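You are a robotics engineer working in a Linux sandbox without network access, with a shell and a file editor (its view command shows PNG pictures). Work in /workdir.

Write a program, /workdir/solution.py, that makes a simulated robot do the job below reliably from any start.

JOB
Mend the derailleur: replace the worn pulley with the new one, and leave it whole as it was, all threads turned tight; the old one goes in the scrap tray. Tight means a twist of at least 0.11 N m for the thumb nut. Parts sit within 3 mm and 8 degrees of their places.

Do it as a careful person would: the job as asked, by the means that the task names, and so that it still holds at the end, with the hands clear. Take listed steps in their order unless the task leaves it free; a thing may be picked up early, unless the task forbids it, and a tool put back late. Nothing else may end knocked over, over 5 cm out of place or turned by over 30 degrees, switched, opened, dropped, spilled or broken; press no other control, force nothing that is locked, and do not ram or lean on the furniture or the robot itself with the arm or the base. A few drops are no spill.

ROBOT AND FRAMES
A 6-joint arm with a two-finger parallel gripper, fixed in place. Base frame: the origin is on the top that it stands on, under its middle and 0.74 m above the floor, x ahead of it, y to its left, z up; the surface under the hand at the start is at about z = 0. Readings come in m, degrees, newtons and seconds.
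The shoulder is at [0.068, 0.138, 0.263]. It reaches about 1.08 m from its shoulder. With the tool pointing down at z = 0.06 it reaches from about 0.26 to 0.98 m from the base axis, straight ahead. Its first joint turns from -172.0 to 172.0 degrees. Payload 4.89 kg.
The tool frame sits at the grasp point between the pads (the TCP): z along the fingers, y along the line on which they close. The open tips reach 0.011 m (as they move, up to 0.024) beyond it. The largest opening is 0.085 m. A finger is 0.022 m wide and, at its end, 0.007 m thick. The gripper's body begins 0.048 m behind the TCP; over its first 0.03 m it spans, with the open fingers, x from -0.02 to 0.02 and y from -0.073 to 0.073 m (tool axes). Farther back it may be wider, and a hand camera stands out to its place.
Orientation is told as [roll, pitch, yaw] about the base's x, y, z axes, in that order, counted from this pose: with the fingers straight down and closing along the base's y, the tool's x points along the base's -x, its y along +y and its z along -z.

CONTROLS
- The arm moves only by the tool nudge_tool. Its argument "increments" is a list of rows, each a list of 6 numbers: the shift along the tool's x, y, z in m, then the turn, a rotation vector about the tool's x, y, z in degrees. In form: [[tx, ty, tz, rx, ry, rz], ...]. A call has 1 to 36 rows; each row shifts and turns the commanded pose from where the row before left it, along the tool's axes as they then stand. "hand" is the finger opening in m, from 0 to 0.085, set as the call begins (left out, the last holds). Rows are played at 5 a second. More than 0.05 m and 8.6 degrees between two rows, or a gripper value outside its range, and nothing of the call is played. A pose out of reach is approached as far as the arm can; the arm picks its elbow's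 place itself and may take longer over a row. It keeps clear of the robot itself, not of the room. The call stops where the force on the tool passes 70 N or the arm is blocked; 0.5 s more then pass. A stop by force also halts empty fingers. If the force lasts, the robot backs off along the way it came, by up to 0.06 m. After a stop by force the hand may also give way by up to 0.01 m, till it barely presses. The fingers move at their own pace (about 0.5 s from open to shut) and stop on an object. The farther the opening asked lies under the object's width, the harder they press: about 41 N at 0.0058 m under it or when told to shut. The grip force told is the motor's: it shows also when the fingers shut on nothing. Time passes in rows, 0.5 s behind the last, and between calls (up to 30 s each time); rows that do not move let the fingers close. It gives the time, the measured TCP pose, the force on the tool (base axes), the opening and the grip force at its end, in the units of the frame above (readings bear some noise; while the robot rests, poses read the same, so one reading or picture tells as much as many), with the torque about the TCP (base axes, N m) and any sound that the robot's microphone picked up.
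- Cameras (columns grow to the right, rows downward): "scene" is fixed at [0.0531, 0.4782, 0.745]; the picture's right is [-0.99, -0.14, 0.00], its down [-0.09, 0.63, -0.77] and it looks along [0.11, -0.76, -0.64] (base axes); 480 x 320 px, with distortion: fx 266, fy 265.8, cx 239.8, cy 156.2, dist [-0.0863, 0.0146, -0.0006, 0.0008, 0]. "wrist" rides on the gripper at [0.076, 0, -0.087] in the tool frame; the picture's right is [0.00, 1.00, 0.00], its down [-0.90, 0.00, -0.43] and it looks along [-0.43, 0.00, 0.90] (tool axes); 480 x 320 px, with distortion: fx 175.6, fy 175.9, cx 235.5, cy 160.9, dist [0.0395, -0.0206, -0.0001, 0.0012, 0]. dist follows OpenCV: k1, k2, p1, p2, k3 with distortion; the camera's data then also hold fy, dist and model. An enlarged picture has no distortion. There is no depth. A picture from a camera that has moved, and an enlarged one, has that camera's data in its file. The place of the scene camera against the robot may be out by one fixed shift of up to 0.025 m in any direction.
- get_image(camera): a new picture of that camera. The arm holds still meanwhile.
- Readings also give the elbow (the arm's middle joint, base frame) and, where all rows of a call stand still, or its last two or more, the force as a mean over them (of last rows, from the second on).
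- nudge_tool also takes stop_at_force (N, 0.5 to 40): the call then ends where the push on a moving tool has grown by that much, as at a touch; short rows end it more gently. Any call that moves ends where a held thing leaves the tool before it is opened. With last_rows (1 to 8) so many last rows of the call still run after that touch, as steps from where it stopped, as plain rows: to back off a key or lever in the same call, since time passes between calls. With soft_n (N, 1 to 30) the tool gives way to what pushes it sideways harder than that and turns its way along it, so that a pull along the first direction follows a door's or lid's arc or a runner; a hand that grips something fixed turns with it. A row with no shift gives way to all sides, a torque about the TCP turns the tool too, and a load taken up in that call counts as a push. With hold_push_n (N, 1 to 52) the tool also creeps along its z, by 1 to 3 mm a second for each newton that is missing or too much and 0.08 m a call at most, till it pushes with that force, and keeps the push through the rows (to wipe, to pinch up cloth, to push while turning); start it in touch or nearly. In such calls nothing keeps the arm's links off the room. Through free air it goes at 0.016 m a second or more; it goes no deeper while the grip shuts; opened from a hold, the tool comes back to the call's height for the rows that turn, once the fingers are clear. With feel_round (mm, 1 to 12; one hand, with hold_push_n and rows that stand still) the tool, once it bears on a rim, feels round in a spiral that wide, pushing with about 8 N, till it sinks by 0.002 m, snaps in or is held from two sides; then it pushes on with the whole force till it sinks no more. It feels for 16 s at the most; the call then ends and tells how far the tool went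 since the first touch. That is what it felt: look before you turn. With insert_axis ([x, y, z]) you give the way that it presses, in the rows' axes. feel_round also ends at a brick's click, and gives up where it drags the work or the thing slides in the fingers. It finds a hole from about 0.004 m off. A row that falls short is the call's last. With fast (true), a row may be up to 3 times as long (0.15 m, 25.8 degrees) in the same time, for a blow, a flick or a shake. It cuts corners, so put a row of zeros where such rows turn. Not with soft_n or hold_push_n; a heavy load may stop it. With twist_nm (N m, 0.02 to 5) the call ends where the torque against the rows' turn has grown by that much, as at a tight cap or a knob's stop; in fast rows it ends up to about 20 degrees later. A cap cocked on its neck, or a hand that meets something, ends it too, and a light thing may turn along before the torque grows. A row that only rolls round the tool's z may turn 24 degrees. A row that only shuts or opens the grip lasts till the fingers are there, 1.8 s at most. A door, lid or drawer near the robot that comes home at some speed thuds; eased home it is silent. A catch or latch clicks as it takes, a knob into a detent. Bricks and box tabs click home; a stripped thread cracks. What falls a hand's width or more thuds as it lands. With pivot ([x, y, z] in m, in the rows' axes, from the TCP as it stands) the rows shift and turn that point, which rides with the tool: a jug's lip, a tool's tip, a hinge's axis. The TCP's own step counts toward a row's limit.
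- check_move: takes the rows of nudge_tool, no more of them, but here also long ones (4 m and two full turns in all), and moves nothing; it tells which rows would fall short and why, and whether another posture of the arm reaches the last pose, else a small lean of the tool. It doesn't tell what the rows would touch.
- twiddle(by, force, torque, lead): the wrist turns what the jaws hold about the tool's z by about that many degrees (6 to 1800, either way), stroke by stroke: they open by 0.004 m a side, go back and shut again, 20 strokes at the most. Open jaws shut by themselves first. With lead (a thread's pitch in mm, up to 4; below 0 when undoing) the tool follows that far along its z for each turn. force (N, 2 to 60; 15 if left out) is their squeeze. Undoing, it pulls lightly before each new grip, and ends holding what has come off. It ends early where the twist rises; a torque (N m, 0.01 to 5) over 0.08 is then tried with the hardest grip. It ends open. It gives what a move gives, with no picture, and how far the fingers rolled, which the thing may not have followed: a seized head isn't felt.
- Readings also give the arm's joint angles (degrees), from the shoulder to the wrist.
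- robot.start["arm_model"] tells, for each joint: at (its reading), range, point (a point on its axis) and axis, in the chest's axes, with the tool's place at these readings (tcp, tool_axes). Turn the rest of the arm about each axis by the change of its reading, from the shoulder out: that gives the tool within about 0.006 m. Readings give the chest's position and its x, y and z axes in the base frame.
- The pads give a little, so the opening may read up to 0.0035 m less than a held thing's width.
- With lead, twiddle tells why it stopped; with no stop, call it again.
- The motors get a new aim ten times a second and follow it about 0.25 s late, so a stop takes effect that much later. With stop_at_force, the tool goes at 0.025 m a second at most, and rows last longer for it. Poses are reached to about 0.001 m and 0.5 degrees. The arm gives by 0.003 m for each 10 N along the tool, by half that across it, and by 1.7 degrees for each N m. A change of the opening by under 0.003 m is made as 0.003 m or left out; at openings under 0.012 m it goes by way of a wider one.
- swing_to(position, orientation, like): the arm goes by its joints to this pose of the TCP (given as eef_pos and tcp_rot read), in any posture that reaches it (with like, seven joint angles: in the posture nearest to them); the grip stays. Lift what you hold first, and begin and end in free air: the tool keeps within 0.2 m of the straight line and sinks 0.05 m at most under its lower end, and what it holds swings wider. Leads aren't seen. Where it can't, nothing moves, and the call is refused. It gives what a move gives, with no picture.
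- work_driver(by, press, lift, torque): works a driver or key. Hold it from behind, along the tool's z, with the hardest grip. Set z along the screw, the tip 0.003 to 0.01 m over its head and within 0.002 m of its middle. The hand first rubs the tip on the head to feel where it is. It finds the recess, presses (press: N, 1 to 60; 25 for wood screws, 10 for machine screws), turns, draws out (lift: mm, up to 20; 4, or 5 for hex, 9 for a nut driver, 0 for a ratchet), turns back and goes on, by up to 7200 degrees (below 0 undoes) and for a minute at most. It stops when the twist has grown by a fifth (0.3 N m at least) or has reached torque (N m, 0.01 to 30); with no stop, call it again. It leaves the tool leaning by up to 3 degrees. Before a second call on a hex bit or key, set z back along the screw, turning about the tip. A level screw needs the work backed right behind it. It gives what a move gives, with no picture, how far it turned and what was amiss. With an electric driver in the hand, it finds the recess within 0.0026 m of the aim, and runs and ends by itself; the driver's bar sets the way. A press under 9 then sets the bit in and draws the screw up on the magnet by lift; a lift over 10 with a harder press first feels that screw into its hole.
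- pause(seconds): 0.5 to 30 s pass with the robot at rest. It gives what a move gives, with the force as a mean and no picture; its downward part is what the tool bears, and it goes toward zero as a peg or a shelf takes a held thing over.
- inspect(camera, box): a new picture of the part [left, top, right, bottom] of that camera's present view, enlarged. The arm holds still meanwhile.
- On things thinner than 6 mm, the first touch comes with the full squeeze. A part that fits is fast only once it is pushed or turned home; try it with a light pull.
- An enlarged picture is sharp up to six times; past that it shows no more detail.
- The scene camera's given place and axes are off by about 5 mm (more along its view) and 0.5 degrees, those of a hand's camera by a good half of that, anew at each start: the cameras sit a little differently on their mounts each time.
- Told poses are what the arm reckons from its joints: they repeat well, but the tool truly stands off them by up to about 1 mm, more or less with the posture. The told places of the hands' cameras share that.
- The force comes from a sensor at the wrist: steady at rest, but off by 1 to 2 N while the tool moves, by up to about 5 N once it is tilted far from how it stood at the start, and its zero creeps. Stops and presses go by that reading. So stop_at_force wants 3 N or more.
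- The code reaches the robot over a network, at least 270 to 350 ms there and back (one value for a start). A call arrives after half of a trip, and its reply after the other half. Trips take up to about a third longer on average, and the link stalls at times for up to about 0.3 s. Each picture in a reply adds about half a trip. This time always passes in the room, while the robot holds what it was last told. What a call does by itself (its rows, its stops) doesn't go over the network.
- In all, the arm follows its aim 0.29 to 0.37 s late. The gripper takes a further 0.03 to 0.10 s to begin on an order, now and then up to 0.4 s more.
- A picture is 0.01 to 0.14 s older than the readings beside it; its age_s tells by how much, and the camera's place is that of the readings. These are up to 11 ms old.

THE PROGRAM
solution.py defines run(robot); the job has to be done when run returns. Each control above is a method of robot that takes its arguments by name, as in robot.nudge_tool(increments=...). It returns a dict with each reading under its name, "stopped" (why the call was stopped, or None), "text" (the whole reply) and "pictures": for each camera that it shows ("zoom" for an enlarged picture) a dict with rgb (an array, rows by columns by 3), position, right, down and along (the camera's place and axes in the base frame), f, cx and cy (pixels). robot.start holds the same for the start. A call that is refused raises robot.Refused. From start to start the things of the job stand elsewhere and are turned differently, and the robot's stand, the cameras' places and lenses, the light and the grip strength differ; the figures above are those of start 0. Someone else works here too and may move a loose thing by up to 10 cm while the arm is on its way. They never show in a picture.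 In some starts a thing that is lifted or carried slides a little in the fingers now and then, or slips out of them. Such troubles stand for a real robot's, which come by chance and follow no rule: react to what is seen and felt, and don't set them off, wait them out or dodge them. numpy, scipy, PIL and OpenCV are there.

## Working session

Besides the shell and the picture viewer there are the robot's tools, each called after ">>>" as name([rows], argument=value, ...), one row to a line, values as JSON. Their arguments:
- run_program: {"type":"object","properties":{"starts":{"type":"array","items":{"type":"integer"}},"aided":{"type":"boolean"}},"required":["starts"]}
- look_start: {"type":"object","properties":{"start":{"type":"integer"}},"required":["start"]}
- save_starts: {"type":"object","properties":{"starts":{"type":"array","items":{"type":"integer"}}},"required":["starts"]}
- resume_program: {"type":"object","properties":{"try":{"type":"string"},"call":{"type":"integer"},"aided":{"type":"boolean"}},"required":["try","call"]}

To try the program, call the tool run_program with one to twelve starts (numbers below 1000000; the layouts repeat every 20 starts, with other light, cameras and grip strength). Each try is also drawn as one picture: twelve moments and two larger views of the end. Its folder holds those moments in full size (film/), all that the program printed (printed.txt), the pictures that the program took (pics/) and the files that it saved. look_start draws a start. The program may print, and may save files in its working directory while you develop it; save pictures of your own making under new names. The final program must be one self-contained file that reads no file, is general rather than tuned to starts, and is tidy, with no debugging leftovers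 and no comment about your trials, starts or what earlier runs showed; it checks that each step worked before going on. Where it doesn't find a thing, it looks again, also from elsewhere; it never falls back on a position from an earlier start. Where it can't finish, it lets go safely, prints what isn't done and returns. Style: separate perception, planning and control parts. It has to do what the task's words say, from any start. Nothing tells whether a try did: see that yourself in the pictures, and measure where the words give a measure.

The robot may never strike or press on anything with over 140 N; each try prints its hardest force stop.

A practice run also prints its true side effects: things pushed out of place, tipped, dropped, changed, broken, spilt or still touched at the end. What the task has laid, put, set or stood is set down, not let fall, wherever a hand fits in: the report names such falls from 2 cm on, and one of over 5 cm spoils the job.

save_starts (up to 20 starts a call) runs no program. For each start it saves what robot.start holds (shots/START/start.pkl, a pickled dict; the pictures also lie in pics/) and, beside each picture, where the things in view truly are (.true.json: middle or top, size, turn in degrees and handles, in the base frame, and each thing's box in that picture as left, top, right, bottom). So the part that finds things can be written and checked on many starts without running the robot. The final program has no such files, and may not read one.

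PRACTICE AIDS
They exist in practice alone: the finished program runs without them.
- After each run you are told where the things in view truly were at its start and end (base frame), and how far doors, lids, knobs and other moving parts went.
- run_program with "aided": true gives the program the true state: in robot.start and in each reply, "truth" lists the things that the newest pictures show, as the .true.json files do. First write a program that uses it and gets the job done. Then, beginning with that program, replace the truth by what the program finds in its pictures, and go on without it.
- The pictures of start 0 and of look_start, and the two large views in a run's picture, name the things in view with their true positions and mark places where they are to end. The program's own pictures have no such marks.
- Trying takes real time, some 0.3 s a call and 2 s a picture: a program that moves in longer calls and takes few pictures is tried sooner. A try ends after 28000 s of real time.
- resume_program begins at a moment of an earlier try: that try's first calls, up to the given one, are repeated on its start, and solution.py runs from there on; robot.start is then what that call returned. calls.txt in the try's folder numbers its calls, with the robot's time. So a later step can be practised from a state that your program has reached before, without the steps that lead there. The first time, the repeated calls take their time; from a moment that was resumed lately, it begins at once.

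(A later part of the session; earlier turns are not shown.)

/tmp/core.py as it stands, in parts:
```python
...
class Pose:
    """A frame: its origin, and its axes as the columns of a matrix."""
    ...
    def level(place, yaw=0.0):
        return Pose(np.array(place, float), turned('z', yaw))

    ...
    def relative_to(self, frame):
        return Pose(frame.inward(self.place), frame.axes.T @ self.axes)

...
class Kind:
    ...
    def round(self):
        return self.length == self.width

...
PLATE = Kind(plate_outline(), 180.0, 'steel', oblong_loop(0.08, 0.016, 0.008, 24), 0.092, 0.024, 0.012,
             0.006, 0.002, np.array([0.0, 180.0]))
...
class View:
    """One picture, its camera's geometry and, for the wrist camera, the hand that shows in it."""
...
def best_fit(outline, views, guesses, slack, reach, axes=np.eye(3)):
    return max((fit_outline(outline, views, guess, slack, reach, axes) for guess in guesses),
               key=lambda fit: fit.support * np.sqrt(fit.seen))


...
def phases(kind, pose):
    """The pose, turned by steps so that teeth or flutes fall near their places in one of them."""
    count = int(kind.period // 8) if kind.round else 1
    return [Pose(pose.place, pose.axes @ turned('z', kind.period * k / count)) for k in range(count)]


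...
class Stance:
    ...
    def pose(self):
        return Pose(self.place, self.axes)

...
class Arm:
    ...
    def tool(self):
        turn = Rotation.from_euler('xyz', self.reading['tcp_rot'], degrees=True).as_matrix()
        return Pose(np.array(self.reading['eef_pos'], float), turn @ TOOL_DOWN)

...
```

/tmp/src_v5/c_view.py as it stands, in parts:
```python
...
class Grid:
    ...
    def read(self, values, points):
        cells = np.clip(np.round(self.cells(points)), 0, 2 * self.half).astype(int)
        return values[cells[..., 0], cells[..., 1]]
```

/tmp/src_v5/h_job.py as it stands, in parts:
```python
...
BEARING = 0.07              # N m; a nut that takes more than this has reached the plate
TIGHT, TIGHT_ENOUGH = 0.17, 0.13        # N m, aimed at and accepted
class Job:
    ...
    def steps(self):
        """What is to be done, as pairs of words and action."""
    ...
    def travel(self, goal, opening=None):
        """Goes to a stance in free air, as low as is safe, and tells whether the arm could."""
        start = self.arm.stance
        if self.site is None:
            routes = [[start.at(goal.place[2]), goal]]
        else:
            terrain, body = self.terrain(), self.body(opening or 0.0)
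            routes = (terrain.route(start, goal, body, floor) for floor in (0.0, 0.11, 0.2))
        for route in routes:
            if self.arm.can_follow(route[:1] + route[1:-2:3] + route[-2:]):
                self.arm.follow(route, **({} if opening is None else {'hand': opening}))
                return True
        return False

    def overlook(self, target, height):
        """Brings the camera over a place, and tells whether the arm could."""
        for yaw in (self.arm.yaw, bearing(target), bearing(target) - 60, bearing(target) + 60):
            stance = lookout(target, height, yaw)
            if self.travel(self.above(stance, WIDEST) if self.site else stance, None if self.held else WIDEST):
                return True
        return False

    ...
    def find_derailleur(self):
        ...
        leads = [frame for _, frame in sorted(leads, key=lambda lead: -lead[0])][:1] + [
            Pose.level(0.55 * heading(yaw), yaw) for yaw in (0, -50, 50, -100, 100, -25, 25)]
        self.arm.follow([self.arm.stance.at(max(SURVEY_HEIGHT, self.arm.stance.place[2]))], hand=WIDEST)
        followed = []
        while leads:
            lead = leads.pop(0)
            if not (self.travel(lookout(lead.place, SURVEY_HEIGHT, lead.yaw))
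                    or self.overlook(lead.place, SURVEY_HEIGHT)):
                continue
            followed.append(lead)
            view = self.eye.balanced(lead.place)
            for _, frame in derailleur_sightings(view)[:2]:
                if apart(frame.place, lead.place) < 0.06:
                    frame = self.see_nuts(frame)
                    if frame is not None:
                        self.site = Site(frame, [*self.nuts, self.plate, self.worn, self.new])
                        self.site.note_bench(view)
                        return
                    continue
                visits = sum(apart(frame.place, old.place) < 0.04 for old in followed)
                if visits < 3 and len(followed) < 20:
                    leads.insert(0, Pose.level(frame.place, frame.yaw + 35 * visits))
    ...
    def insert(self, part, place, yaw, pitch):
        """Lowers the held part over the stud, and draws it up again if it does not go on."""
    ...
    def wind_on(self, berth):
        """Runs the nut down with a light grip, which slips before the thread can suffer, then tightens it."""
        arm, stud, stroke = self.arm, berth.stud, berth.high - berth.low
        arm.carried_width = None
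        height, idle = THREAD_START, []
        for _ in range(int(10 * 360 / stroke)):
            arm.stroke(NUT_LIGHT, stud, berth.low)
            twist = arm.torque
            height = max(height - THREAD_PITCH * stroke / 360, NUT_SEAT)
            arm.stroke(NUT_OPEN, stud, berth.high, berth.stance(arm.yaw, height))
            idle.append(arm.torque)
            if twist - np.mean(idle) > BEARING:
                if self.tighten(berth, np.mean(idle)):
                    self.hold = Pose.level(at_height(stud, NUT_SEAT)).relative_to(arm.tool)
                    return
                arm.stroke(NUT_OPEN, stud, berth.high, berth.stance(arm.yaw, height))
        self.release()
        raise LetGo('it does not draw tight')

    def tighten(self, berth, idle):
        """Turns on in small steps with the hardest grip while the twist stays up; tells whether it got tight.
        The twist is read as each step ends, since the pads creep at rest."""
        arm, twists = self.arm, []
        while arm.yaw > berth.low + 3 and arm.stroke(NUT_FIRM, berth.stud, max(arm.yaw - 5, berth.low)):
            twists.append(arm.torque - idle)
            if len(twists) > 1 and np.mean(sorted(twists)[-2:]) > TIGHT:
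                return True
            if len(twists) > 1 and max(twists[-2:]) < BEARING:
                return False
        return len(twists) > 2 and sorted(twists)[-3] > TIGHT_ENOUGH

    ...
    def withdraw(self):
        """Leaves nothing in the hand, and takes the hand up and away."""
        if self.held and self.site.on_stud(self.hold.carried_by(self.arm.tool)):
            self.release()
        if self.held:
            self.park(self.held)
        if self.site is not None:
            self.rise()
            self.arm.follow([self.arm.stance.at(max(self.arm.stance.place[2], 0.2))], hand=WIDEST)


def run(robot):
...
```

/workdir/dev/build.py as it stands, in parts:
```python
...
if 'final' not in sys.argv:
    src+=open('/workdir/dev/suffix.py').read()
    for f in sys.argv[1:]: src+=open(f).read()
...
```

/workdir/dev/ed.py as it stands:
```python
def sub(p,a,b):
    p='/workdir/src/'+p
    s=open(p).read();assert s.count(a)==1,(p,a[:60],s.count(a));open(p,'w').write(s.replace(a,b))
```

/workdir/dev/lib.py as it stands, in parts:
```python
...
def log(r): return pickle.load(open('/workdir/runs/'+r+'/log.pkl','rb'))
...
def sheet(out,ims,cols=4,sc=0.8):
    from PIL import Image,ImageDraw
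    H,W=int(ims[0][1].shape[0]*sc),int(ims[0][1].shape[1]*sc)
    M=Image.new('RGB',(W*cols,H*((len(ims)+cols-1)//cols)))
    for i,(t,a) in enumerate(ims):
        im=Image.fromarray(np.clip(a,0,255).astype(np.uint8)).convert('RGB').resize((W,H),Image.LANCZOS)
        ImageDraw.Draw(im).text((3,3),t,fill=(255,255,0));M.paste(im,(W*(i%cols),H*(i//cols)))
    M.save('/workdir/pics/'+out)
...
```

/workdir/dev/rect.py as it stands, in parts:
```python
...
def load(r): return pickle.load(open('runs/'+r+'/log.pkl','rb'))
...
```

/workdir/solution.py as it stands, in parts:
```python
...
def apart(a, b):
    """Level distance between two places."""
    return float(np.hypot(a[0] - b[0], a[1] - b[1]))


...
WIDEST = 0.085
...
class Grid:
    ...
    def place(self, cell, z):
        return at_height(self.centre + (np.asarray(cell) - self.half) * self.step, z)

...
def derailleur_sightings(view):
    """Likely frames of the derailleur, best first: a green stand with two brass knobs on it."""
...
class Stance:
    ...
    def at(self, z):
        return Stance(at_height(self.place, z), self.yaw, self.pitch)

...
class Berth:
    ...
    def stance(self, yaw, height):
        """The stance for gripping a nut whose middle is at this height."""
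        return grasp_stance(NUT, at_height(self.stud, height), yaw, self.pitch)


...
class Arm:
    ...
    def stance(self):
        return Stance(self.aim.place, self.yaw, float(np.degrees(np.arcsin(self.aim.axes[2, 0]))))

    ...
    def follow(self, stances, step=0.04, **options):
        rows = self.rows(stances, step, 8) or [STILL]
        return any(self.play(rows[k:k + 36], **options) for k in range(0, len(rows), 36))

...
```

View /workdir/runs/036_start328/film.png

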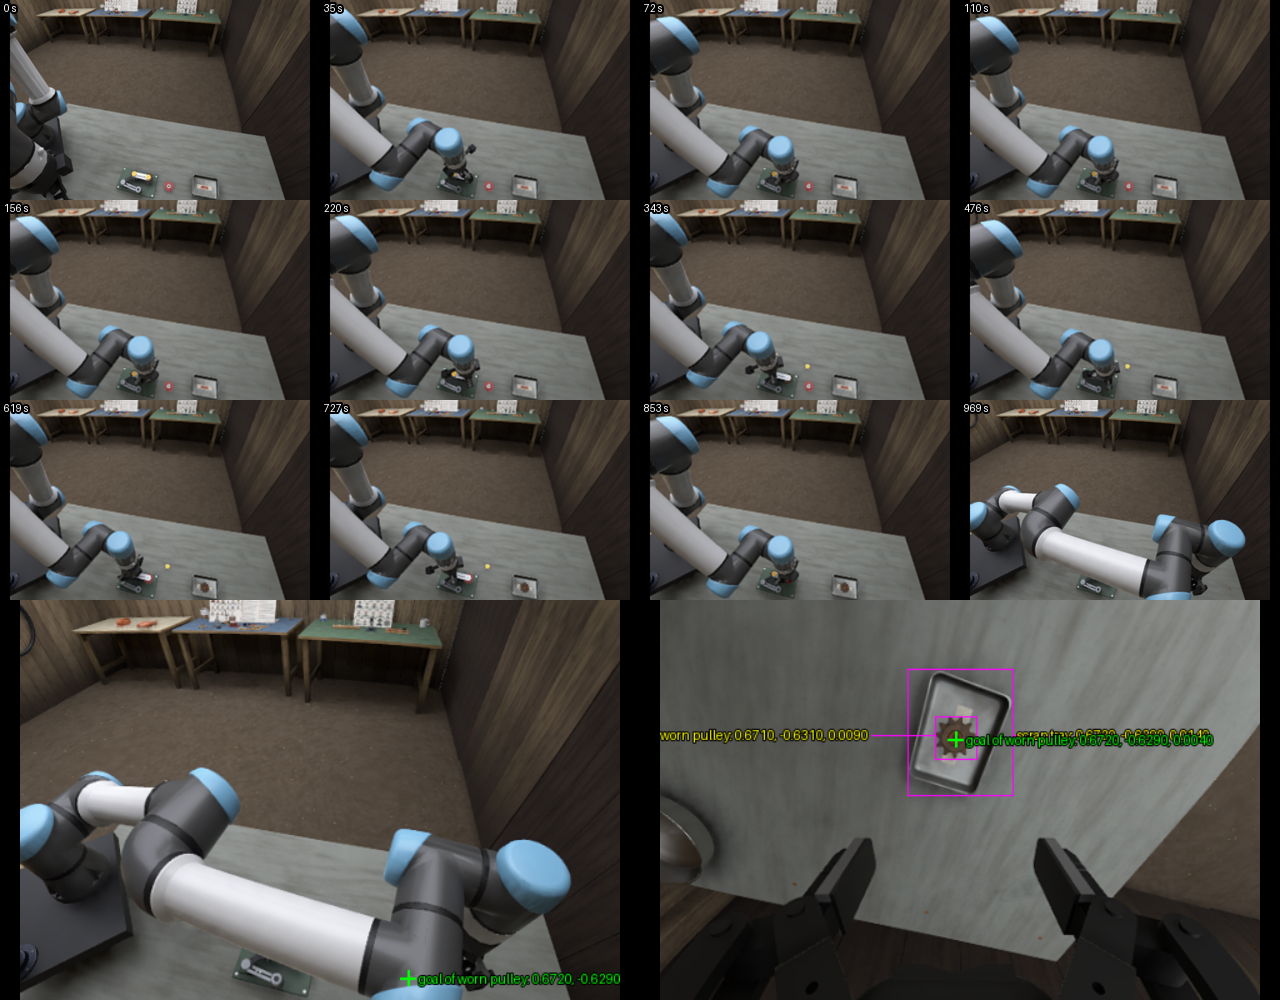

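```bash
cd /workdir && cat > /tmp/d6.py <<'EOF'
import sys;sys.path.insert(0,'/tmp')
from d2 import *
ims=[]
for k in (0,1):
  for run in ('036_start327','036_start328','036_start330'):
    txt=open('/workdir/runs/%s/steps.txt'%run).read();L=log(run)
    name=('first','second')[k]
    m=list(re.finditer(r'#(\d+) t\d+ spot\(%s thumb nut.*-> (.*)'%name,txt))[-1]
    ims.append((run+' '+name,np.asarray(L[int(m[1])][2]['pictures']['zoom']['rgb'])*1.2));print(run,name,m[2])
sheet('look.png',ims,3,0.8)
EOF
python /tmp/d6.py
```

```text
036_start327 first P[469.6, -455.1, 52.2] y5.8 t0.2
036_start328 first P[469.4, -455.2, 52.3] y2.1 t0.4
036_start330 first P[403.6, -139.7, 52.2] y6.6 t0.1
036_start327 second P[421.7, -407.1, 52.1] y1.4 t0.2
036_start328 second P[421.3, -407.0, 52.4] y1.6 t0.4
036_start330 second P[336.0, -139.6, 52.0] y6.7 t0.1
```

View /workdir/pics/look.png

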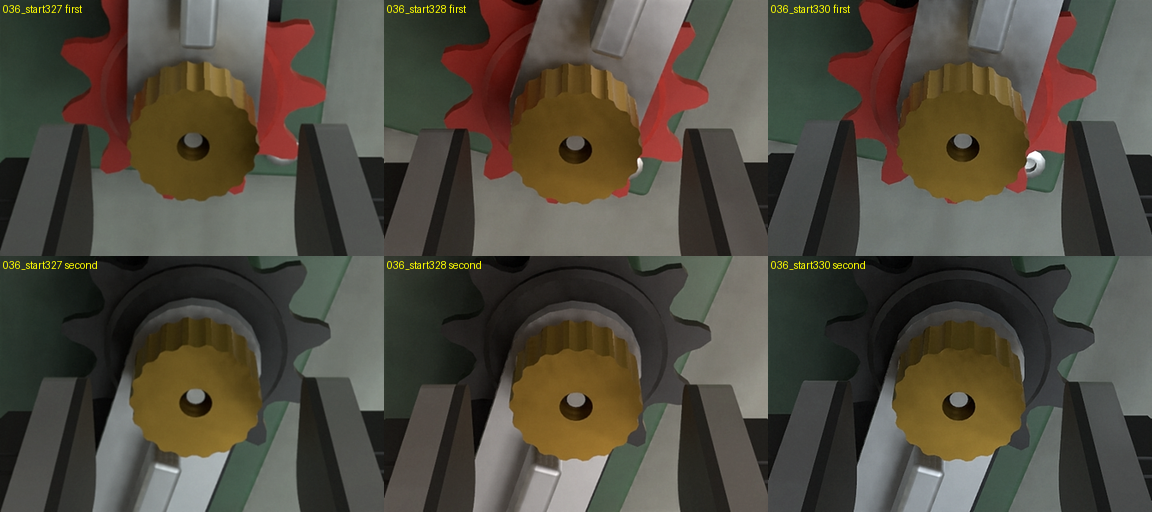

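```bash
cd /workdir && cat > /tmp/e2.py <<'EOF'
import sys;sys.path.insert(0,'/workdir/dev')
from ed import sub
sub('h_job.py','''                    continue
                visits = sum(apart(frame.place, old.place) < 0.04 for old in followed)
                if visits < 3 and len(followed) < 20:
''','''                elif visits < 3 and len(followed) < 20:
''')
sub('h_job.py','''            for _, frame in derailleur_sightings(view)[:2]:
''','''            for _, frame in derailleur_sightings(view)[:2]:
                visits = sum(apart(frame.place, old.place) < 0.04 for old in followed)
''')
sub('h_job.py','''        """Leaves nothing in the hand, and takes the hand up and away."""
''','''        """Leaves nothing in the hand, and takes the hand high over the derailleur."""
''')
sub('h_job.py','''            self.arm.follow([self.arm.stance.at(max(self.arm.stance.place[2], 0.2))], hand=WIDEST)
''','''            self.arm.follow([self.arm.stance.at(max(self.arm.stance.place[2], 0.2))], hand=WIDEST)
            self.overlook(self.site.frame.place, 0.25)
''')
EOF
python /tmp/e2.py && python dev/build.py final && sed -n '/def find_derailleur/,/def survey/p' solution.py && awk 'length>120' solution.py | wc -l; python -m pyflakes solution.py 2>&1 | head; grep -nE 'open\(|pickle|truth|DEV|TODO|start [0-9]|trial[s ]|import ' solution.py; python - <<'EOF'
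import ast,re
s=open('/workdir/solution.py').read();t=ast.parse(s)
names=set()
for n in ast.walk(t):
    if isinstance(n,(ast.FunctionDef,ast.ClassDef)): names.add(n.name)
for n in t.body:
    if isinstance(n,ast.Assign):
        for x in ast.walk(n.targets[0]):
            if isinstance(x,ast.Name): names.add(x.id)
print([n for n in names if len(re.findall(r'\b'+n+r'\b',s))<2])
EOF
rm -rf /tmp/src_v6; cp -r src /tmp/src_v6; md5sum solution.py
```

```text
1899 lines
    def find_derailleur(self):
        """Follows up what the first pictures show, else sweeps the bench, till the two nuts are made out."""
        leads = []
        for name, tool in (('scene', None), ('wrist', self.arm.tool)):
            picture = self.robot.start['pictures'][name]
            white = bench_white(View(picture, tool, self.arm.opening), Grid((0, 0), 0.9, 0.01))
            leads += derailleur_sightings(View(picture, tool, self.arm.opening, white=white))
        leads = [frame for _, frame in sorted(leads, key=lambda lead: -lead[0])][:1] + [
            Pose.level(0.55 * heading(yaw), yaw) for yaw in (0, -50, 50, -100, 100, -25, 25)]
        self.arm.follow([self.arm.stance.at(max(SURVEY_HEIGHT, self.arm.stance.place[2]))], hand=WIDEST)
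        followed = []
        while leads:
            lead = leads.pop(0)
            if not (self.travel(lookout(lead.place, SURVEY_HEIGHT, lead.yaw))
                    or self.overlook(lead.place, SURVEY_HEIGHT)):
                continue
            followed.append(lead)
            view = self.eye.balanced(lead.place)
            for _, frame in derailleur_sightings(view)[:2]:
                visits = sum(apart(frame.place, old.place) < 0.04 for old in followed)
                if apart(frame.place, lead.place) < 0.06:
                    frame = self.see_nuts(frame)
                    if frame is not None:
                        self.site = Site(frame, [*self.nuts, self.plate, self.worn, self.new])
                        self.site.note_bench(view)
                        return
                elif visits < 3 and len(followed) < 20:
                    leads.insert(0, Pose.level(frame.place, frame.yaw + 35 * visits))
                    break
        raise Trouble('no derailleur is in sight')

    def see_nuts(self, frame):
        """The derailleur's frame as its two nuts give it, or None if they are not there."""
        view = self.eye.close(at_height(frame.place, NUT_SEAT), 0.06)
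        places = [pose.place for stud in STUDS
                  for pose in part_sightings(NUT, view, frame.outward(stud), 0.025, NUT_SEAT)[:1]]
        if len(places) < 2 or abs(apart(*places) - apart(*STUDS)) > 0.005:
            return None
        return Pose.level(at_height(np.mean(places, 0), 0), bearing(places[0] - places[1]))

    def survey(self):
0
python3.13: No module named pyflakes
9:from dataclasses import dataclass
11:import cv2
12:import numpy as np
13:from scipy import ndimage
14:from scipy.optimize import least_squares
15:from scipy.spatial.transform import Rotation
860:    def in_the_open(self, place):
868:        return self.in_the_open(pose.place) and pose.place[2] > -0.002 and hull[:, 2].min() < below + 0.008
1494:                      if self.site.in_the_open(rough.place)]
1812:        trial = Berth(stud - 0.002 * heading(bearing(stud)), pitch, yaw, yaw)
['__add__']
c2dc01d16125390b7608ef0ff12979b9  solution.py
```

>>> run_program(starts=[1000,1001,1002,1003,1004,1005,1006,1007,1008,1009,1010,1011])

```text
start 1000: the program ran to its end; ended at 1017 s after 587 calls; force stops 0; side effects: none; picture: runs/037_start1000/film.png
truly, at the start (base frame, m): upper pulley middle [0.336, -0.09, 0.038], turned 180.0 degrees; new pulley middle [0.55, 0.024, 0.005], turned -42.0 degrees; cage plate middle [0.37, -0.09, 0.049], turned 180.0 degrees; thumb nut middle [0.404, -0.09, 0.052], turned 180.0 degrees; thumb nut middle [0.336, -0.09, 0.052], turned 180.0 degrees; worn pulley middle [0.404, -0.09, 0.038], turned 180.0 degrees; scrap tray top [0.67, -0.07, 0.004], turned 180.0 degrees; scrap tray middle [0.67, -0.07, 0.014], turned 180.0 degrees
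truly, at the end (base frame, m): upper pulley middle [0.336, -0.09, 0.038], turned 180.0 degrees; new pulley middle [0.404, -0.09, 0.038], turned -139.0 degrees; cage plate middle [0.37, -0.09, 0.049], turned 180.0 degrees; thumb nut middle [0.404, -0.09, 0.052], turned -156.0 degrees; thumb nut middle [0.336, -0.09, 0.052], turned -156.0 degrees; worn pulley middle [0.667, -0.072, 0.009], turned -114.0 degrees; scrap tray top [0.67, -0.07, 0.004], turned 180.0 degrees; leaflet middle [0.246, -0.327, 0.133], turned 180.0 degrees; scrap tray middle [0.67, -0.07, 0.014], turned 180.0 degrees
the cage plate: it was put down for a better grip
The derailleur is mended.

start 1001: the program ran to its end; ended at 996 s after 577 calls; force stops 0; side effects: none; picture: runs/037_start1001/film.png
truly, at the start (base frame, m): upper pulley middle [0.386, -0.09, 0.038], turned 180.0 degrees; new pulley middle [0.659, -0.185, 0.005], turned 94.0 degrees; cage plate middle [0.42, -0.09, 0.049], turned 180.0 degrees; thumb nut middle [0.454, -0.09, 0.052], turned 180.0 degrees; thumb nut middle [0.386, -0.09, 0.052], turned 180.0 degrees; worn pulley middle [0.454, -0.09, 0.038], turned 180.0 degrees; scrap tray top [0.599, -0.063, 0.004], turned 144.0 degrees
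truly, at the end (base frame, m): upper pulley middle [0.386, -0.09, 0.038], turned -180.0 degrees; new pulley middle [0.454, -0.09, 0.038], turned 24.0 degrees; cage plate middle [0.42, -0.09, 0.049], turned 180.0 degrees; thumb nut middle [0.454, -0.09, 0.052], turned -133.0 degrees; thumb nut middle [0.386, -0.09, 0.052], turned -109.0 degrees; worn pulley middle [0.599, -0.064, 0.009], turned -151.0 degrees; scrap tray top [0.599, -0.063, 0.004], turned 144.0 degrees; scrap tray middle [0.599, -0.063, 0.014], turned 144.0 degrees; leaflet middle [0.325, -0.33, 0.133], turned -171.0 degrees
the cage plate: it does not sit home
The derailleur is mended.

start 1002: the program ran to its end; ended at 999 s after 547 calls; force stops 0; side effects: none; picture: runs/037_start1002/film.png
truly, at the start (base frame, m): upper pulley middle [0.586, -0.19, 0.038], turned 180.0 degrees; new pulley middle [0.761, -0.206, 0.005], turned 4.0 degrees; cage plate middle [0.62, -0.19, 0.049], turned 180.0 degrees; thumb nut middle [0.586, -0.19, 0.052], turned 180.0 degrees; scrap tray top [0.871, -0.247, 0.004], turned -114.0 degrees; leaflet middle [0.57, -0.427, 0.133], turned -174.0 degrees; lid middle [0.02, -0.53, 0.173], turned -160.0 degrees; spray can middle [0.02, -0.53, 0.089], turned -160.0 degrees
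truly, at the end (base frame, m): upper pulley middle [0.586, -0.19, 0.038], turned 180.0 degrees; new pulley middle [0.654, -0.19, 0.038], turned -24.0 degrees; cage plate middle [0.62, -0.19, 0.049], turned 180.0 degrees; thumb nut middle [0.654, -0.19, 0.052], turned -156.0 degrees; thumb nut middle [0.586, -0.19, 0.052], turned -136.0 degrees; worn pulley middle [0.872, -0.25, 0.009], turned 131.0 degrees; scrap tray top [0.871, -0.247, 0.004], turned -114.0 degrees; leaflet middle [0.57, -0.427, 0.133], turned -174.0 degrees; scrap tray middle [0.871, -0.247, 0.014], turned -114.0 degrees
The derailleur is mended.

start 1003: the program ran to its end; ended at 999 s after 541 calls; force stops 0; side effects: none; picture: runs/037_start1003/film.png
truly, at the start (base frame, m): upper pulley middle [0.351, -0.478, 0.038], turned 135.0 degrees; new pulley middle [0.5, -0.599, 0.005], turned -34.0 degrees; cage plate middle [0.375, -0.502, 0.049], turned 135.0 degrees; thumb nut middle [0.399, -0.526, 0.052], turned 135.0 degrees; thumb nut middle [0.351, -0.478, 0.052], turned 135.0 degrees; worn pulley middle [0.399, -0.526, 0.038], turned 135.0 degrees; scrap tray top [0.573, -0.694, 0.004], turned 31.0 degrees; leaflet middle [0.189, -0.657, 0.133], turned 150.0 degrees
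truly, at the end (base frame, m): upper pulley middle [0.351, -0.478, 0.038], turned 135.0 degrees; new pulley middle [0.399, -0.526, 0.038], turned -21.0 degrees; cage plate middle [0.375, -0.503, 0.049], turned 135.0 degrees; thumb nut middle [0.399, -0.526, 0.052], turned 163.0 degrees; thumb nut middle [0.351, -0.478, 0.052], turned 3.0 degrees; worn pulley middle [0.572, -0.696, 0.009], turned 97.0 degrees; scrap tray top [0.573, -0.694, 0.004], turned 31.0 degrees; leaflet middle [0.189, -0.657, 0.133], turned 150.0 degrees; scrap tray middle [0.573, -0.694, 0.014], turned 31.0 degrees
The derailleur is mended.

start 1004: the program ran to its end; ended at 1110 s after 530 calls; force stops 0; side effects: none; picture: runs/037_start1004/film.png
truly, at the start (base frame, m): upper pulley middle [0.286, -0.14, 0.038], turned 180.0 degrees; new pulley middle [0.468, -0.131, 0.005], turned 44.0 degrees; cage plate middle [0.32, -0.14, 0.049], turned 180.0 degrees; thumb nut middle [0.354, -0.14, 0.052], turned 180.0 degrees; thumb nut middle [0.286, -0.14, 0.052], turned 180.0 degrees; worn pulley middle [0.354, -0.14, 0.038], turned 180.0 degrees; scrap tray top [0.579, -0.133, 0.004], turned 98.0 degrees; scrap tray middle [0.579, -0.133, 0.014], turned 98.0 degrees
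truly, at the end (base frame, m): upper pulley middle [0.286, -0.14, 0.038], turned 180.0 degrees; new pulley middle [0.354, -0.14, 0.038], turned 41.0 degrees; cage plate middle [0.32, -0.14, 0.049], turned -180.0 degrees; thumb nut middle [0.354, -0.14, 0.052], turned -156.0 degrees; thumb nut middle [0.286, -0.14, 0.052], turned -135.0 degrees; worn pulley middle [0.58, -0.135, 0.009], turned 164.0 degrees; scrap tray top [0.579, -0.133, 0.004], turned 98.0 degrees; leaflet middle [0.329, -0.385, 0.133], turned -170.0 degrees; scrap tray middle [0.579, -0.133, 0.014], turned 98.0 degrees
The derailleur is mended.

start 1005: the program ran to its end; ended at 955 s after 533 calls; force stops 0; side effects: none; picture: runs/037_start1005/film.png
truly, at the start (base frame, m): upper pulley middle [0.386, -0.19, 0.038], turned 180.0 degrees; new pulley middle [0.534, -0.166, 0.005], turned 103.0 degrees; cage plate middle [0.42, -0.19, 0.049], turned 180.0 degrees; thumb nut middle [0.454, -0.19, 0.052], turned 180.0 degrees; thumb nut middle [0.386, -0.19, 0.052], turned 180.0 degrees; worn pulley middle [0.454, -0.19, 0.038], turned 180.0 degrees; scrap tray top [0.645, -0.106, 0.004], turned 100.0 degrees; scrap tray middle [0.645, -0.106, 0.014], turned 100.0 degrees
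truly, at the end (base frame, m): upper pulley middle [0.386, -0.19, 0.038], turned 180.0 degrees; new pulley middle [0.454, -0.19, 0.038], turned 90.0 degrees; cage plate middle [0.42, -0.19, 0.049], turned 180.0 degrees; thumb nut middle [0.454, -0.19, 0.052], turned -156.0 degrees; thumb nut middle [0.386, -0.19, 0.052], turned -136.0 degrees; worn pulley middle [0.647, -0.108, 0.009], turned 166.0 degrees; scrap tray top [0.645, -0.106, 0.004], turned 100.0 degrees; leaflet middle [0.305, -0.407, 0.133], turned 166.0 degrees; scrap tray middle [0.645, -0.106, 0.014], turned 100.0 degrees
The derailleur is mended.

start 1006: the program ran to its end; ended at 1069 s after 737 calls; force stops 0; side effects: none; picture: runs/037_start1006/film.png
truly, at the start (base frame, m): upper pulley middle [0.336, -0.19, 0.038], turned 180.0 degrees; new pulley middle [0.527, -0.115, 0.005], turned 71.0 degrees; cage plate middle [0.37, -0.19, 0.049], turned 180.0 degrees; thumb nut middle [0.404, -0.19, 0.052], turned 180.0 degrees; thumb nut middle [0.336, -0.19, 0.052], turned 180.0 degrees; worn pulley middle [0.404, -0.19, 0.038], turned 180.0 degrees; scrap tray top [0.626, -0.168, 0.004], turned -99.0 degrees; leaflet middle [0.368, -0.407, 0.133], turned -164.0 degrees; scrap tray middle [0.626, -0.168, 0.014], turned -99.0 degrees
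truly, at the end (base frame, m): upper pulley middle [0.336, -0.19, 0.038], turned -180.0 degrees; new pulley middle [0.404, -0.19, 0.038], turned 78.0 degrees; cage plate middle [0.37, -0.19, 0.049], turned 180.0 degrees; thumb nut middle [0.404, -0.19, 0.052], turned -153.0 degrees; thumb nut middle [0.336, -0.19, 0.052], turned -136.0 degrees; worn pulley middle [0.627, -0.169, 0.009], turned 147.0 degrees; scrap tray top [0.626, -0.168, 0.004], turned -99.0 degrees; leaflet middle [0.368, -0.407, 0.133], turned -164.0 degrees; scrap tray middle [0.626, -0.168, 0.014], turned -99.0 degrees
the cage plate: it slipped out of the fingers
the second thumb nut: it was put down for a better grip
The derailleur is mended.

start 1007: the program ran to its end; ended at 1012 s after 556 calls; force stops 0; side effects: none; picture: runs/037_start1007/film.png
truly, at the start (base frame, m): upper pulley middle [0.422, -0.407, 0.038], turned 135.0 degrees; new pulley middle [0.528, -0.642, 0.005], turned 152.0 degrees; cage plate middle [0.446, -0.431, 0.049], turned 135.0 degrees; thumb nut middle [0.47, -0.455, 0.052], turned 135.0 degrees; thumb nut middle [0.422, -0.407, 0.052], turned 135.0 degrees; worn pulley middle [0.47, -0.455, 0.038], turned 135.0 degrees; scrap tray top [0.672, -0.629, 0.004], turned 135.0 degrees
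truly, at the end (base frame, m): upper pulley middle [0.421, -0.407, 0.038], turned 135.0 degrees; new pulley middle [0.469, -0.455, 0.038], turned -151.0 degrees; cage plate middle [0.446, -0.431, 0.049], turned 135.0 degrees; thumb nut middle [0.47, -0.455, 0.052], turned -157.0 degrees; thumb nut middle [0.422, -0.407, 0.052], turned -180.0 degrees; worn pulley middle [0.672, -0.631, 0.009], turned -159.0 degrees; scrap tray top [0.672, -0.629, 0.004], turned 135.0 degrees; leaflet middle [0.306, -0.64, 0.133], turned 135.0 degrees; scrap tray middle [0.672, -0.629, 0.014], turned 135.0 degrees
the first thumb nut: it slipped out of the fingers
The derailleur is mended.

start 1008: the program ran to its end; ended at 968 s after 549 calls; force stops 0; side effects: none; picture: runs/037_start1008/film.png
truly, at the start (base frame, m): upper pulley middle [0.422, -0.407, 0.038], turned 135.0 degrees; new pulley middle [0.534, -0.531, 0.005], turned 173.0 degrees; cage plate middle [0.446, -0.431, 0.049], turned 135.0 degrees; thumb nut middle [0.47, -0.455, 0.052], turned 135.0 degrees; thumb nut middle [0.422, -0.407, 0.052], turned 135.0 degrees; worn pulley middle [0.47, -0.455, 0.038], turned 135.0 degrees; scrap tray top [0.672, -0.629, 0.004], turned 135.0 degrees
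truly, at the end (base frame, m): upper pulley middle [0.422, -0.407, 0.038], turned 135.0 degrees; new pulley middle [0.469, -0.455, 0.038], turned 95.0 degrees; cage plate middle [0.446, -0.432, 0.049], turned 135.0 degrees; thumb nut middle [0.47, -0.455, 0.052], turned 29.0 degrees; thumb nut middle [0.422, -0.407, 0.052], turned 25.0 degrees; worn pulley middle [0.671, -0.631, 0.009], turned -159.0 degrees; scrap tray top [0.672, -0.629, 0.004], turned 135.0 degrees; leaflet middle [0.224, -0.627, 0.133], turned 125.0 degrees; scrap tray middle [0.672, -0.629, 0.014], turned 135.0 degrees
The derailleur is mended.

start 1009: the program ran to its end; ended at 928 s after 539 calls; force stops 0; side effects: none; picture: runs/037_start1009/film.png
truly, at the start (base frame, m): upper pulley middle [0.336, -0.09, 0.038], turned 180.0 degrees; new pulley middle [0.428, 0.002, 0.005], turned 154.0 degrees; cage plate middle [0.37, -0.09, 0.049], turned 180.0 degrees; thumb nut middle [0.404, -0.09, 0.052], turned 180.0 degrees; thumb nut middle [0.336, -0.09, 0.052], turned 180.0 degrees; worn pulley middle [0.404, -0.09, 0.038], turned 180.0 degrees; scrap tray top [0.575, -0.099, 0.004], turned 44.0 degrees
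truly, at the end (base frame, m): upper pulley middle [0.336, -0.09, 0.038], turned 180.0 degrees; new pulley middle [0.404, -0.091, 0.038], turned -172.0 degrees; cage plate middle [0.37, -0.09, 0.049], turned -180.0 degrees; thumb nut middle [0.404, -0.09, 0.052], turned -155.0 degrees; thumb nut middle [0.336, -0.09, 0.052], turned -133.0 degrees; worn pulley middle [0.577, -0.099, 0.009], turned 109.0 degrees; scrap tray top [0.575, -0.099, 0.004], turned 44.0 degrees; scrap tray middle [0.575, -0.099, 0.014], turned 44.0 degrees; leaflet middle [0.337, -0.39, 0.133], turned -176.0 degrees
The derailleur is mended.

start 1010: the program ran to its end; ended at 946 s after 532 calls; force stops 0; side effects: none; picture: runs/037_start1010/film.png
truly, at the start (base frame, m): upper pulley middle [0.336, -0.14, 0.038], turned 180.0 degrees; new pulley middle [0.53, -0.08, 0.005], turned 162.0 degrees; cage plate middle [0.37, -0.14, 0.049], turned 180.0 degrees; thumb nut middle [0.404, -0.14, 0.052], turned 180.0 degrees; thumb nut middle [0.336, -0.14, 0.052], turned 180.0 degrees; worn pulley middle [0.404, -0.14, 0.038], turned 180.0 degrees; scrap tray top [0.67, -0.12, 0.004], turned 180.0 degrees; scrap tray middle [0.67, -0.12, 0.014], turned 180.0 degrees; leaflet middle [0.33, -0.396, 0.133], turned -179.0 degrees
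truly, at the end (base frame, m): upper pulley middle [0.336, -0.14, 0.038], turned 180.0 degrees; new pulley middle [0.404, -0.14, 0.038], turned 74.0 degrees; cage plate middle [0.37, -0.14, 0.049], turned 180.0 degrees; thumb nut middle [0.404, -0.14, 0.052], turned -163.0 degrees; thumb nut middle [0.336, -0.14, 0.052], turned -135.0 degrees; worn pulley middle [0.67, -0.121, 0.009], turned -114.0 degrees; scrap tray top [0.67, -0.12, 0.004], turned -180.0 degrees; leaflet middle [0.33, -0.396, 0.133], turned -179.0 degrees; scrap tray middle [0.67, -0.12, 0.014], turned -180.0 degrees
The derailleur is mended.

start 1011: the program ran to its end; ended at 974 s after 576 calls; force stops 0; side effects: none; picture: runs/037_start1011/film.png
truly, at the start (base frame, m): upper pulley middle [0.286, -0.19, 0.038], turned 180.0 degrees; new pulley middle [0.463, -0.18, 0.005], turned -88.0 degrees; cage plate middle [0.32, -0.19, 0.049], turned 180.0 degrees; thumb nut middle [0.354, -0.19, 0.052], turned 180.0 degrees; thumb nut middle [0.286, -0.19, 0.052], turned 180.0 degrees; worn pulley middle [0.354, -0.19, 0.038], turned 180.0 degrees; scrap tray top [0.62, -0.17, 0.004], turned 180.0 degrees; scrap tray middle [0.62, -0.17, 0.014], turned 180.0 degrees
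truly, at the end (base frame, m): upper pulley middle [0.286, -0.19, 0.038], turned -180.0 degrees; new pulley middle [0.354, -0.19, 0.038], turned -172.0 degrees; cage plate middle [0.32, -0.19, 0.049], turned -180.0 degrees; thumb nut middle [0.354, -0.19, 0.052], turned -150.0 degrees; thumb nut middle [0.286, -0.19, 0.052], turned -136.0 degrees; worn pulley middle [0.621, -0.17, 0.009], turned -114.0 degrees; scrap tray top [0.62, -0.17, 0.004], turned -180.0 degrees; leaflet middle [0.345, -0.464, 0.133], turned 167.0 degrees; scrap tray middle [0.62, -0.17, 0.014], turned -180.0 degrees
the cage plate: it slipped out of the fingers
The derailleur is mended.
```

```bash
cd /workdir && ls runs/037_start1006 runs/037_start1006/film && sed -n '700,712p' runs/037_start1006/calls.txt | cut -c1-260
```

```text
runs/037_start1006:
calls.txt
film
film.png
pics
printed.txt
solution.py

runs/037_start1006/film:
00_0s.png
01_35s.png
02_83s.png
03_120s.png
04_172s.png
05_242s.png
06_372s.png
07_517s.png
08_639s.png
09_750s.png
10_925s.png
11_1069s.png
700 995.3 s nudge_tool
701 997.4 s nudge_tool
702 999.5 s nudge_tool
703 1001.5 s nudge_tool
704 1003.8 s nudge_tool
705 1006.6 s nudge_tool
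706 1008.9 s nudge_tool
707 1010.9 s nudge_tool
708 1013.9 s nudge_tool
709 1015.8 s nudge_tool
710 1018.0 s nudge_tool
711 1019.9 s nudge_tool
712 1022.1 s nudge_tool
```

```bash
cd /workdir && cat > /tmp/ends.py <<'EOF'
import sys;sys.path.insert(0,'/workdir/dev')
from lib import *
from PIL import Image
ims=[]
for run in sys.argv[1:]:
    z=sorted(glob.glob('/workdir/runs/%s/pics/*_zoom.png'%run))
    f=np.asarray(Image.open('/workdir/runs/%s/film.png'%run).convert('RGB'))[600:1000,660:1260]
    ims.append((run,cv2.resize(f[40:240,150:450],(480,320),interpolation=cv2.INTER_CUBIC)*1.2))
    ims.append((run+' last nut',np.asarray(Image.open(z[-2]).convert('RGB').resize((480,320)))*1.2))
sheet('look.png',ims,4,0.66)
EOF
python /tmp/ends.py 037_start1000 037_start1001 037_start1006 037_start1007 037_start1011
```

```text
(no output)
```

View /workdir/pics/look.png

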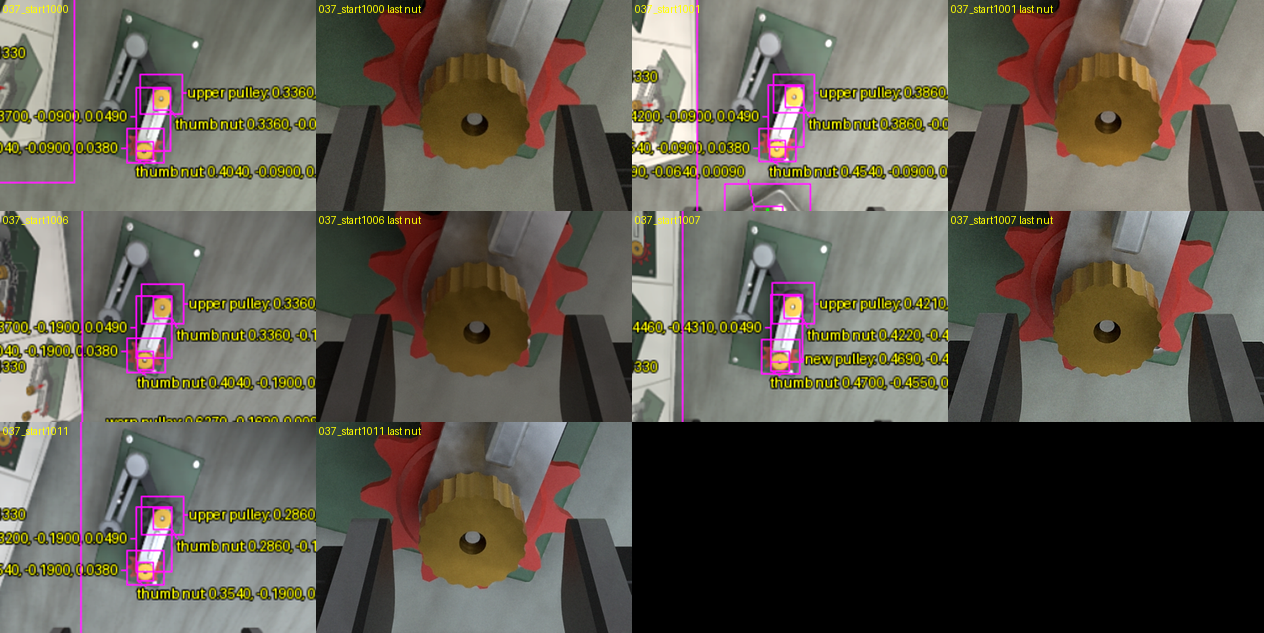

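```bash
cd /workdir && cat > /tmp/zs.py <<'EOF'
import sys;sys.path.insert(0,'/workdir/dev')
from lib import *
from PIL import Image
run=sys.argv[1];z=sorted(glob.glob('/workdir/runs/%s/pics/*.png'%run),key=lambda p:int(p.split('/')[-1].split('_')[0]))
print(len(z),[p.split('/')[-1][:-4] for p in z[int(sys.argv[2]):int(sys.argv[3])]])
sheet('look.png',[(p.split('/')[-1],np.asarray(Image.open(p).convert('RGB').resize((480,320)))*1.2) for p in z[int(sys.argv[2]):int(sys.argv[3])]],4,0.66)
EOF
python /tmp/zs.py 037_start1001 -28 -12
```

```text
63 ['346_zoom', '354_zoom', '357_zoom', '361_zoom', '364_wrist', '367_zoom', '372_zoom', '379_zoom', '385_zoom', '388_zoom', '391_zoom', '395_zoom', '400_zoom', '405_zoom', '410_zoom', '413_zoom']
```

View /workdir/pics/look.png

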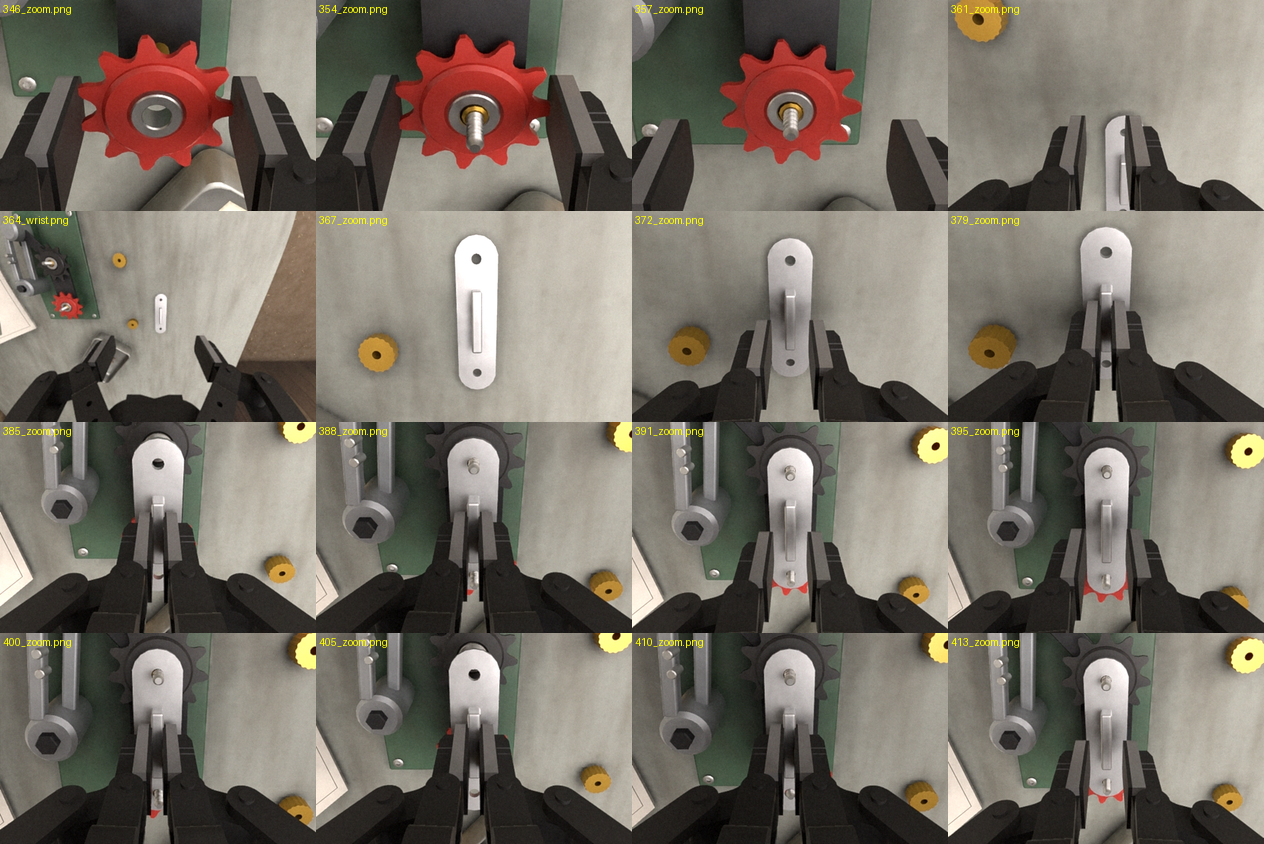

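```bash
cd /workdir && cat runs/037_start1001/pics/391_zoom.json | head -c 900; echo; cat > /tmp/d7.py <<'EOF'
import sys,json;sys.path.insert(0,'/workdir/dev')
from lib import *
from core import *
from PIL import Image
d='/workdir/runs/037_start1001/pics/'
st=pickle.load(open('/workdir/runs/036_start320/log.pkl','rb'))[0][2]
ims=[]
for n in (391,395,413):
    j=json.load(open(d+'%d_zoom.json'%n));j['rgb']=np.asarray(Image.open(d+'%d_zoom.png'%n).convert('RGB'))
    v=View(j)
    # tool from the camera's told place on it
    T0=tool(st['eef_pos'],st['tcp_rot']);on=View(st['pictures']['wrist']).camera.relative_to(T0)
    z=None
    g=Pose.level((0.42,-0.09,0.049),180)
    for k in range(2):
        fit=best_fit(PLATE.outline,[v],phases(PLATE,g),(0.004,0.004,0.006,6,6,8),0.003);g=fit.pose
        print(n,np.round(fit.pose.place*1e3,1),'yaw %.1f tilt %.1f sup %.2f'%(fit.pose.yaw,fit.pose.tilt,fit.support))
EOF
python /tmp/d7.py
```

```text
{"position": [0.3446, -0.0895, 0.1761], "right": [0.0038, 1.0, -0.0033], "down": [0.9045, -0.0019, 0.4265], "along": [0.4265, -0.0047, -0.9045], "f": 401.7, "cx": 240.5, "cy": 127.2, "age_s": 0.116}
391 [420.5 -90.4  46.6] yaw 179.9 tilt 1.2 sup 0.76
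391 [420.5 -90.4  46.5] yaw 179.9 tilt 1.5 sup 0.76
395 [420.4 -90.2  46.6] yaw -179.9 tilt 0.3 sup 0.88
395 [420.4 -90.2  46.5] yaw -179.9 tilt 0.3 sup 0.88
413 [420.5 -90.1  46.4] yaw 180.0 tilt 0.8 sup 0.74
413 [420.5 -90.1  46.4] yaw 180.0 tilt 1.0 sup 0.74
```

```bash
cd /workdir && cat > /tmp/e3.py <<'EOF'
import sys;sys.path.insert(0,'/workdir/dev')
from ed import sub
sub('h_job.py','''                if self.tighten(berth, np.mean(idle)):
''','''                twist = self.tighten(berth, np.mean(idle))
                if twist > TIGHT_ENOUGH:
                    print(f'{self.held.name}: tight at {twist:.2f} N m')
''')
sub('h_job.py','''while the twist stays up; tells whether it got tight.
''','''while the twist stays up, and gives the twist reached.
''')
sub('h_job.py','''                return True
            if len(twists) > 1 and max(twists[-2:]) < BEARING:
                return False
        return len(twists) > 2 and sorted(twists)[-3] > TIGHT_ENOUGH
''','''                return np.mean(sorted(twists)[-2:])
            if len(twists) > 1 and max(twists[-2:]) < BEARING:
                return 0.0
        return sorted(twists)[-3] if len(twists) > 2 else 0.0
''')
EOF
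python /tmp/e3.py && sed -n '/def wind_on/,/# ---- Ending/p' src/h_job.py && awk 'length>120' src/*.py | wc -l && python dev/build.py
```

```text
    def wind_on(self, berth):
        """Runs the nut down with a light grip, which slips before the thread can suffer, then tightens it."""
        arm, stud, stroke = self.arm, berth.stud, berth.high - berth.low
        arm.carried_width = None
        height, idle = THREAD_START, []
        for _ in range(int(10 * 360 / stroke)):
            arm.stroke(NUT_LIGHT, stud, berth.low)
            twist = arm.torque
            height = max(height - THREAD_PITCH * stroke / 360, NUT_SEAT)
            arm.stroke(NUT_OPEN, stud, berth.high, berth.stance(arm.yaw, height))
            idle.append(arm.torque)
            if twist - np.mean(idle) > BEARING:
                twist = self.tighten(berth, np.mean(idle))
                if twist > TIGHT_ENOUGH:
                    print(f'{self.held.name}: tight at {twist:.2f} N m')
                    self.hold = Pose.level(at_height(stud, NUT_SEAT)).relative_to(arm.tool)
                    return
                arm.stroke(NUT_OPEN, stud, berth.high, berth.stance(arm.yaw, height))
        self.release()
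        raise LetGo('it does not draw tight')

    def tighten(self, berth, idle):
        """Turns on in small steps with the hardest grip while the twist stays up, and gives the twist reached.
        The twist is read as each step ends, since the pads creep at rest."""
        arm, twists = self.arm, []
        while arm.yaw > berth.low + 3 and arm.stroke(NUT_FIRM, berth.stud, max(arm.yaw - 5, berth.low)):
            twists.append(arm.torque - idle)
            if len(twists) > 1 and np.mean(sorted(twists)[-2:]) > TIGHT:
                return np.mean(sorted(twists)[-2:])
            if len(twists) > 1 and max(twists[-2:]) < BEARING:
                return 0.0
        return sorted(twists)[-3] if len(twists) > 2 else 0.0

    # ---- Ending ----
0
1952 lines
```

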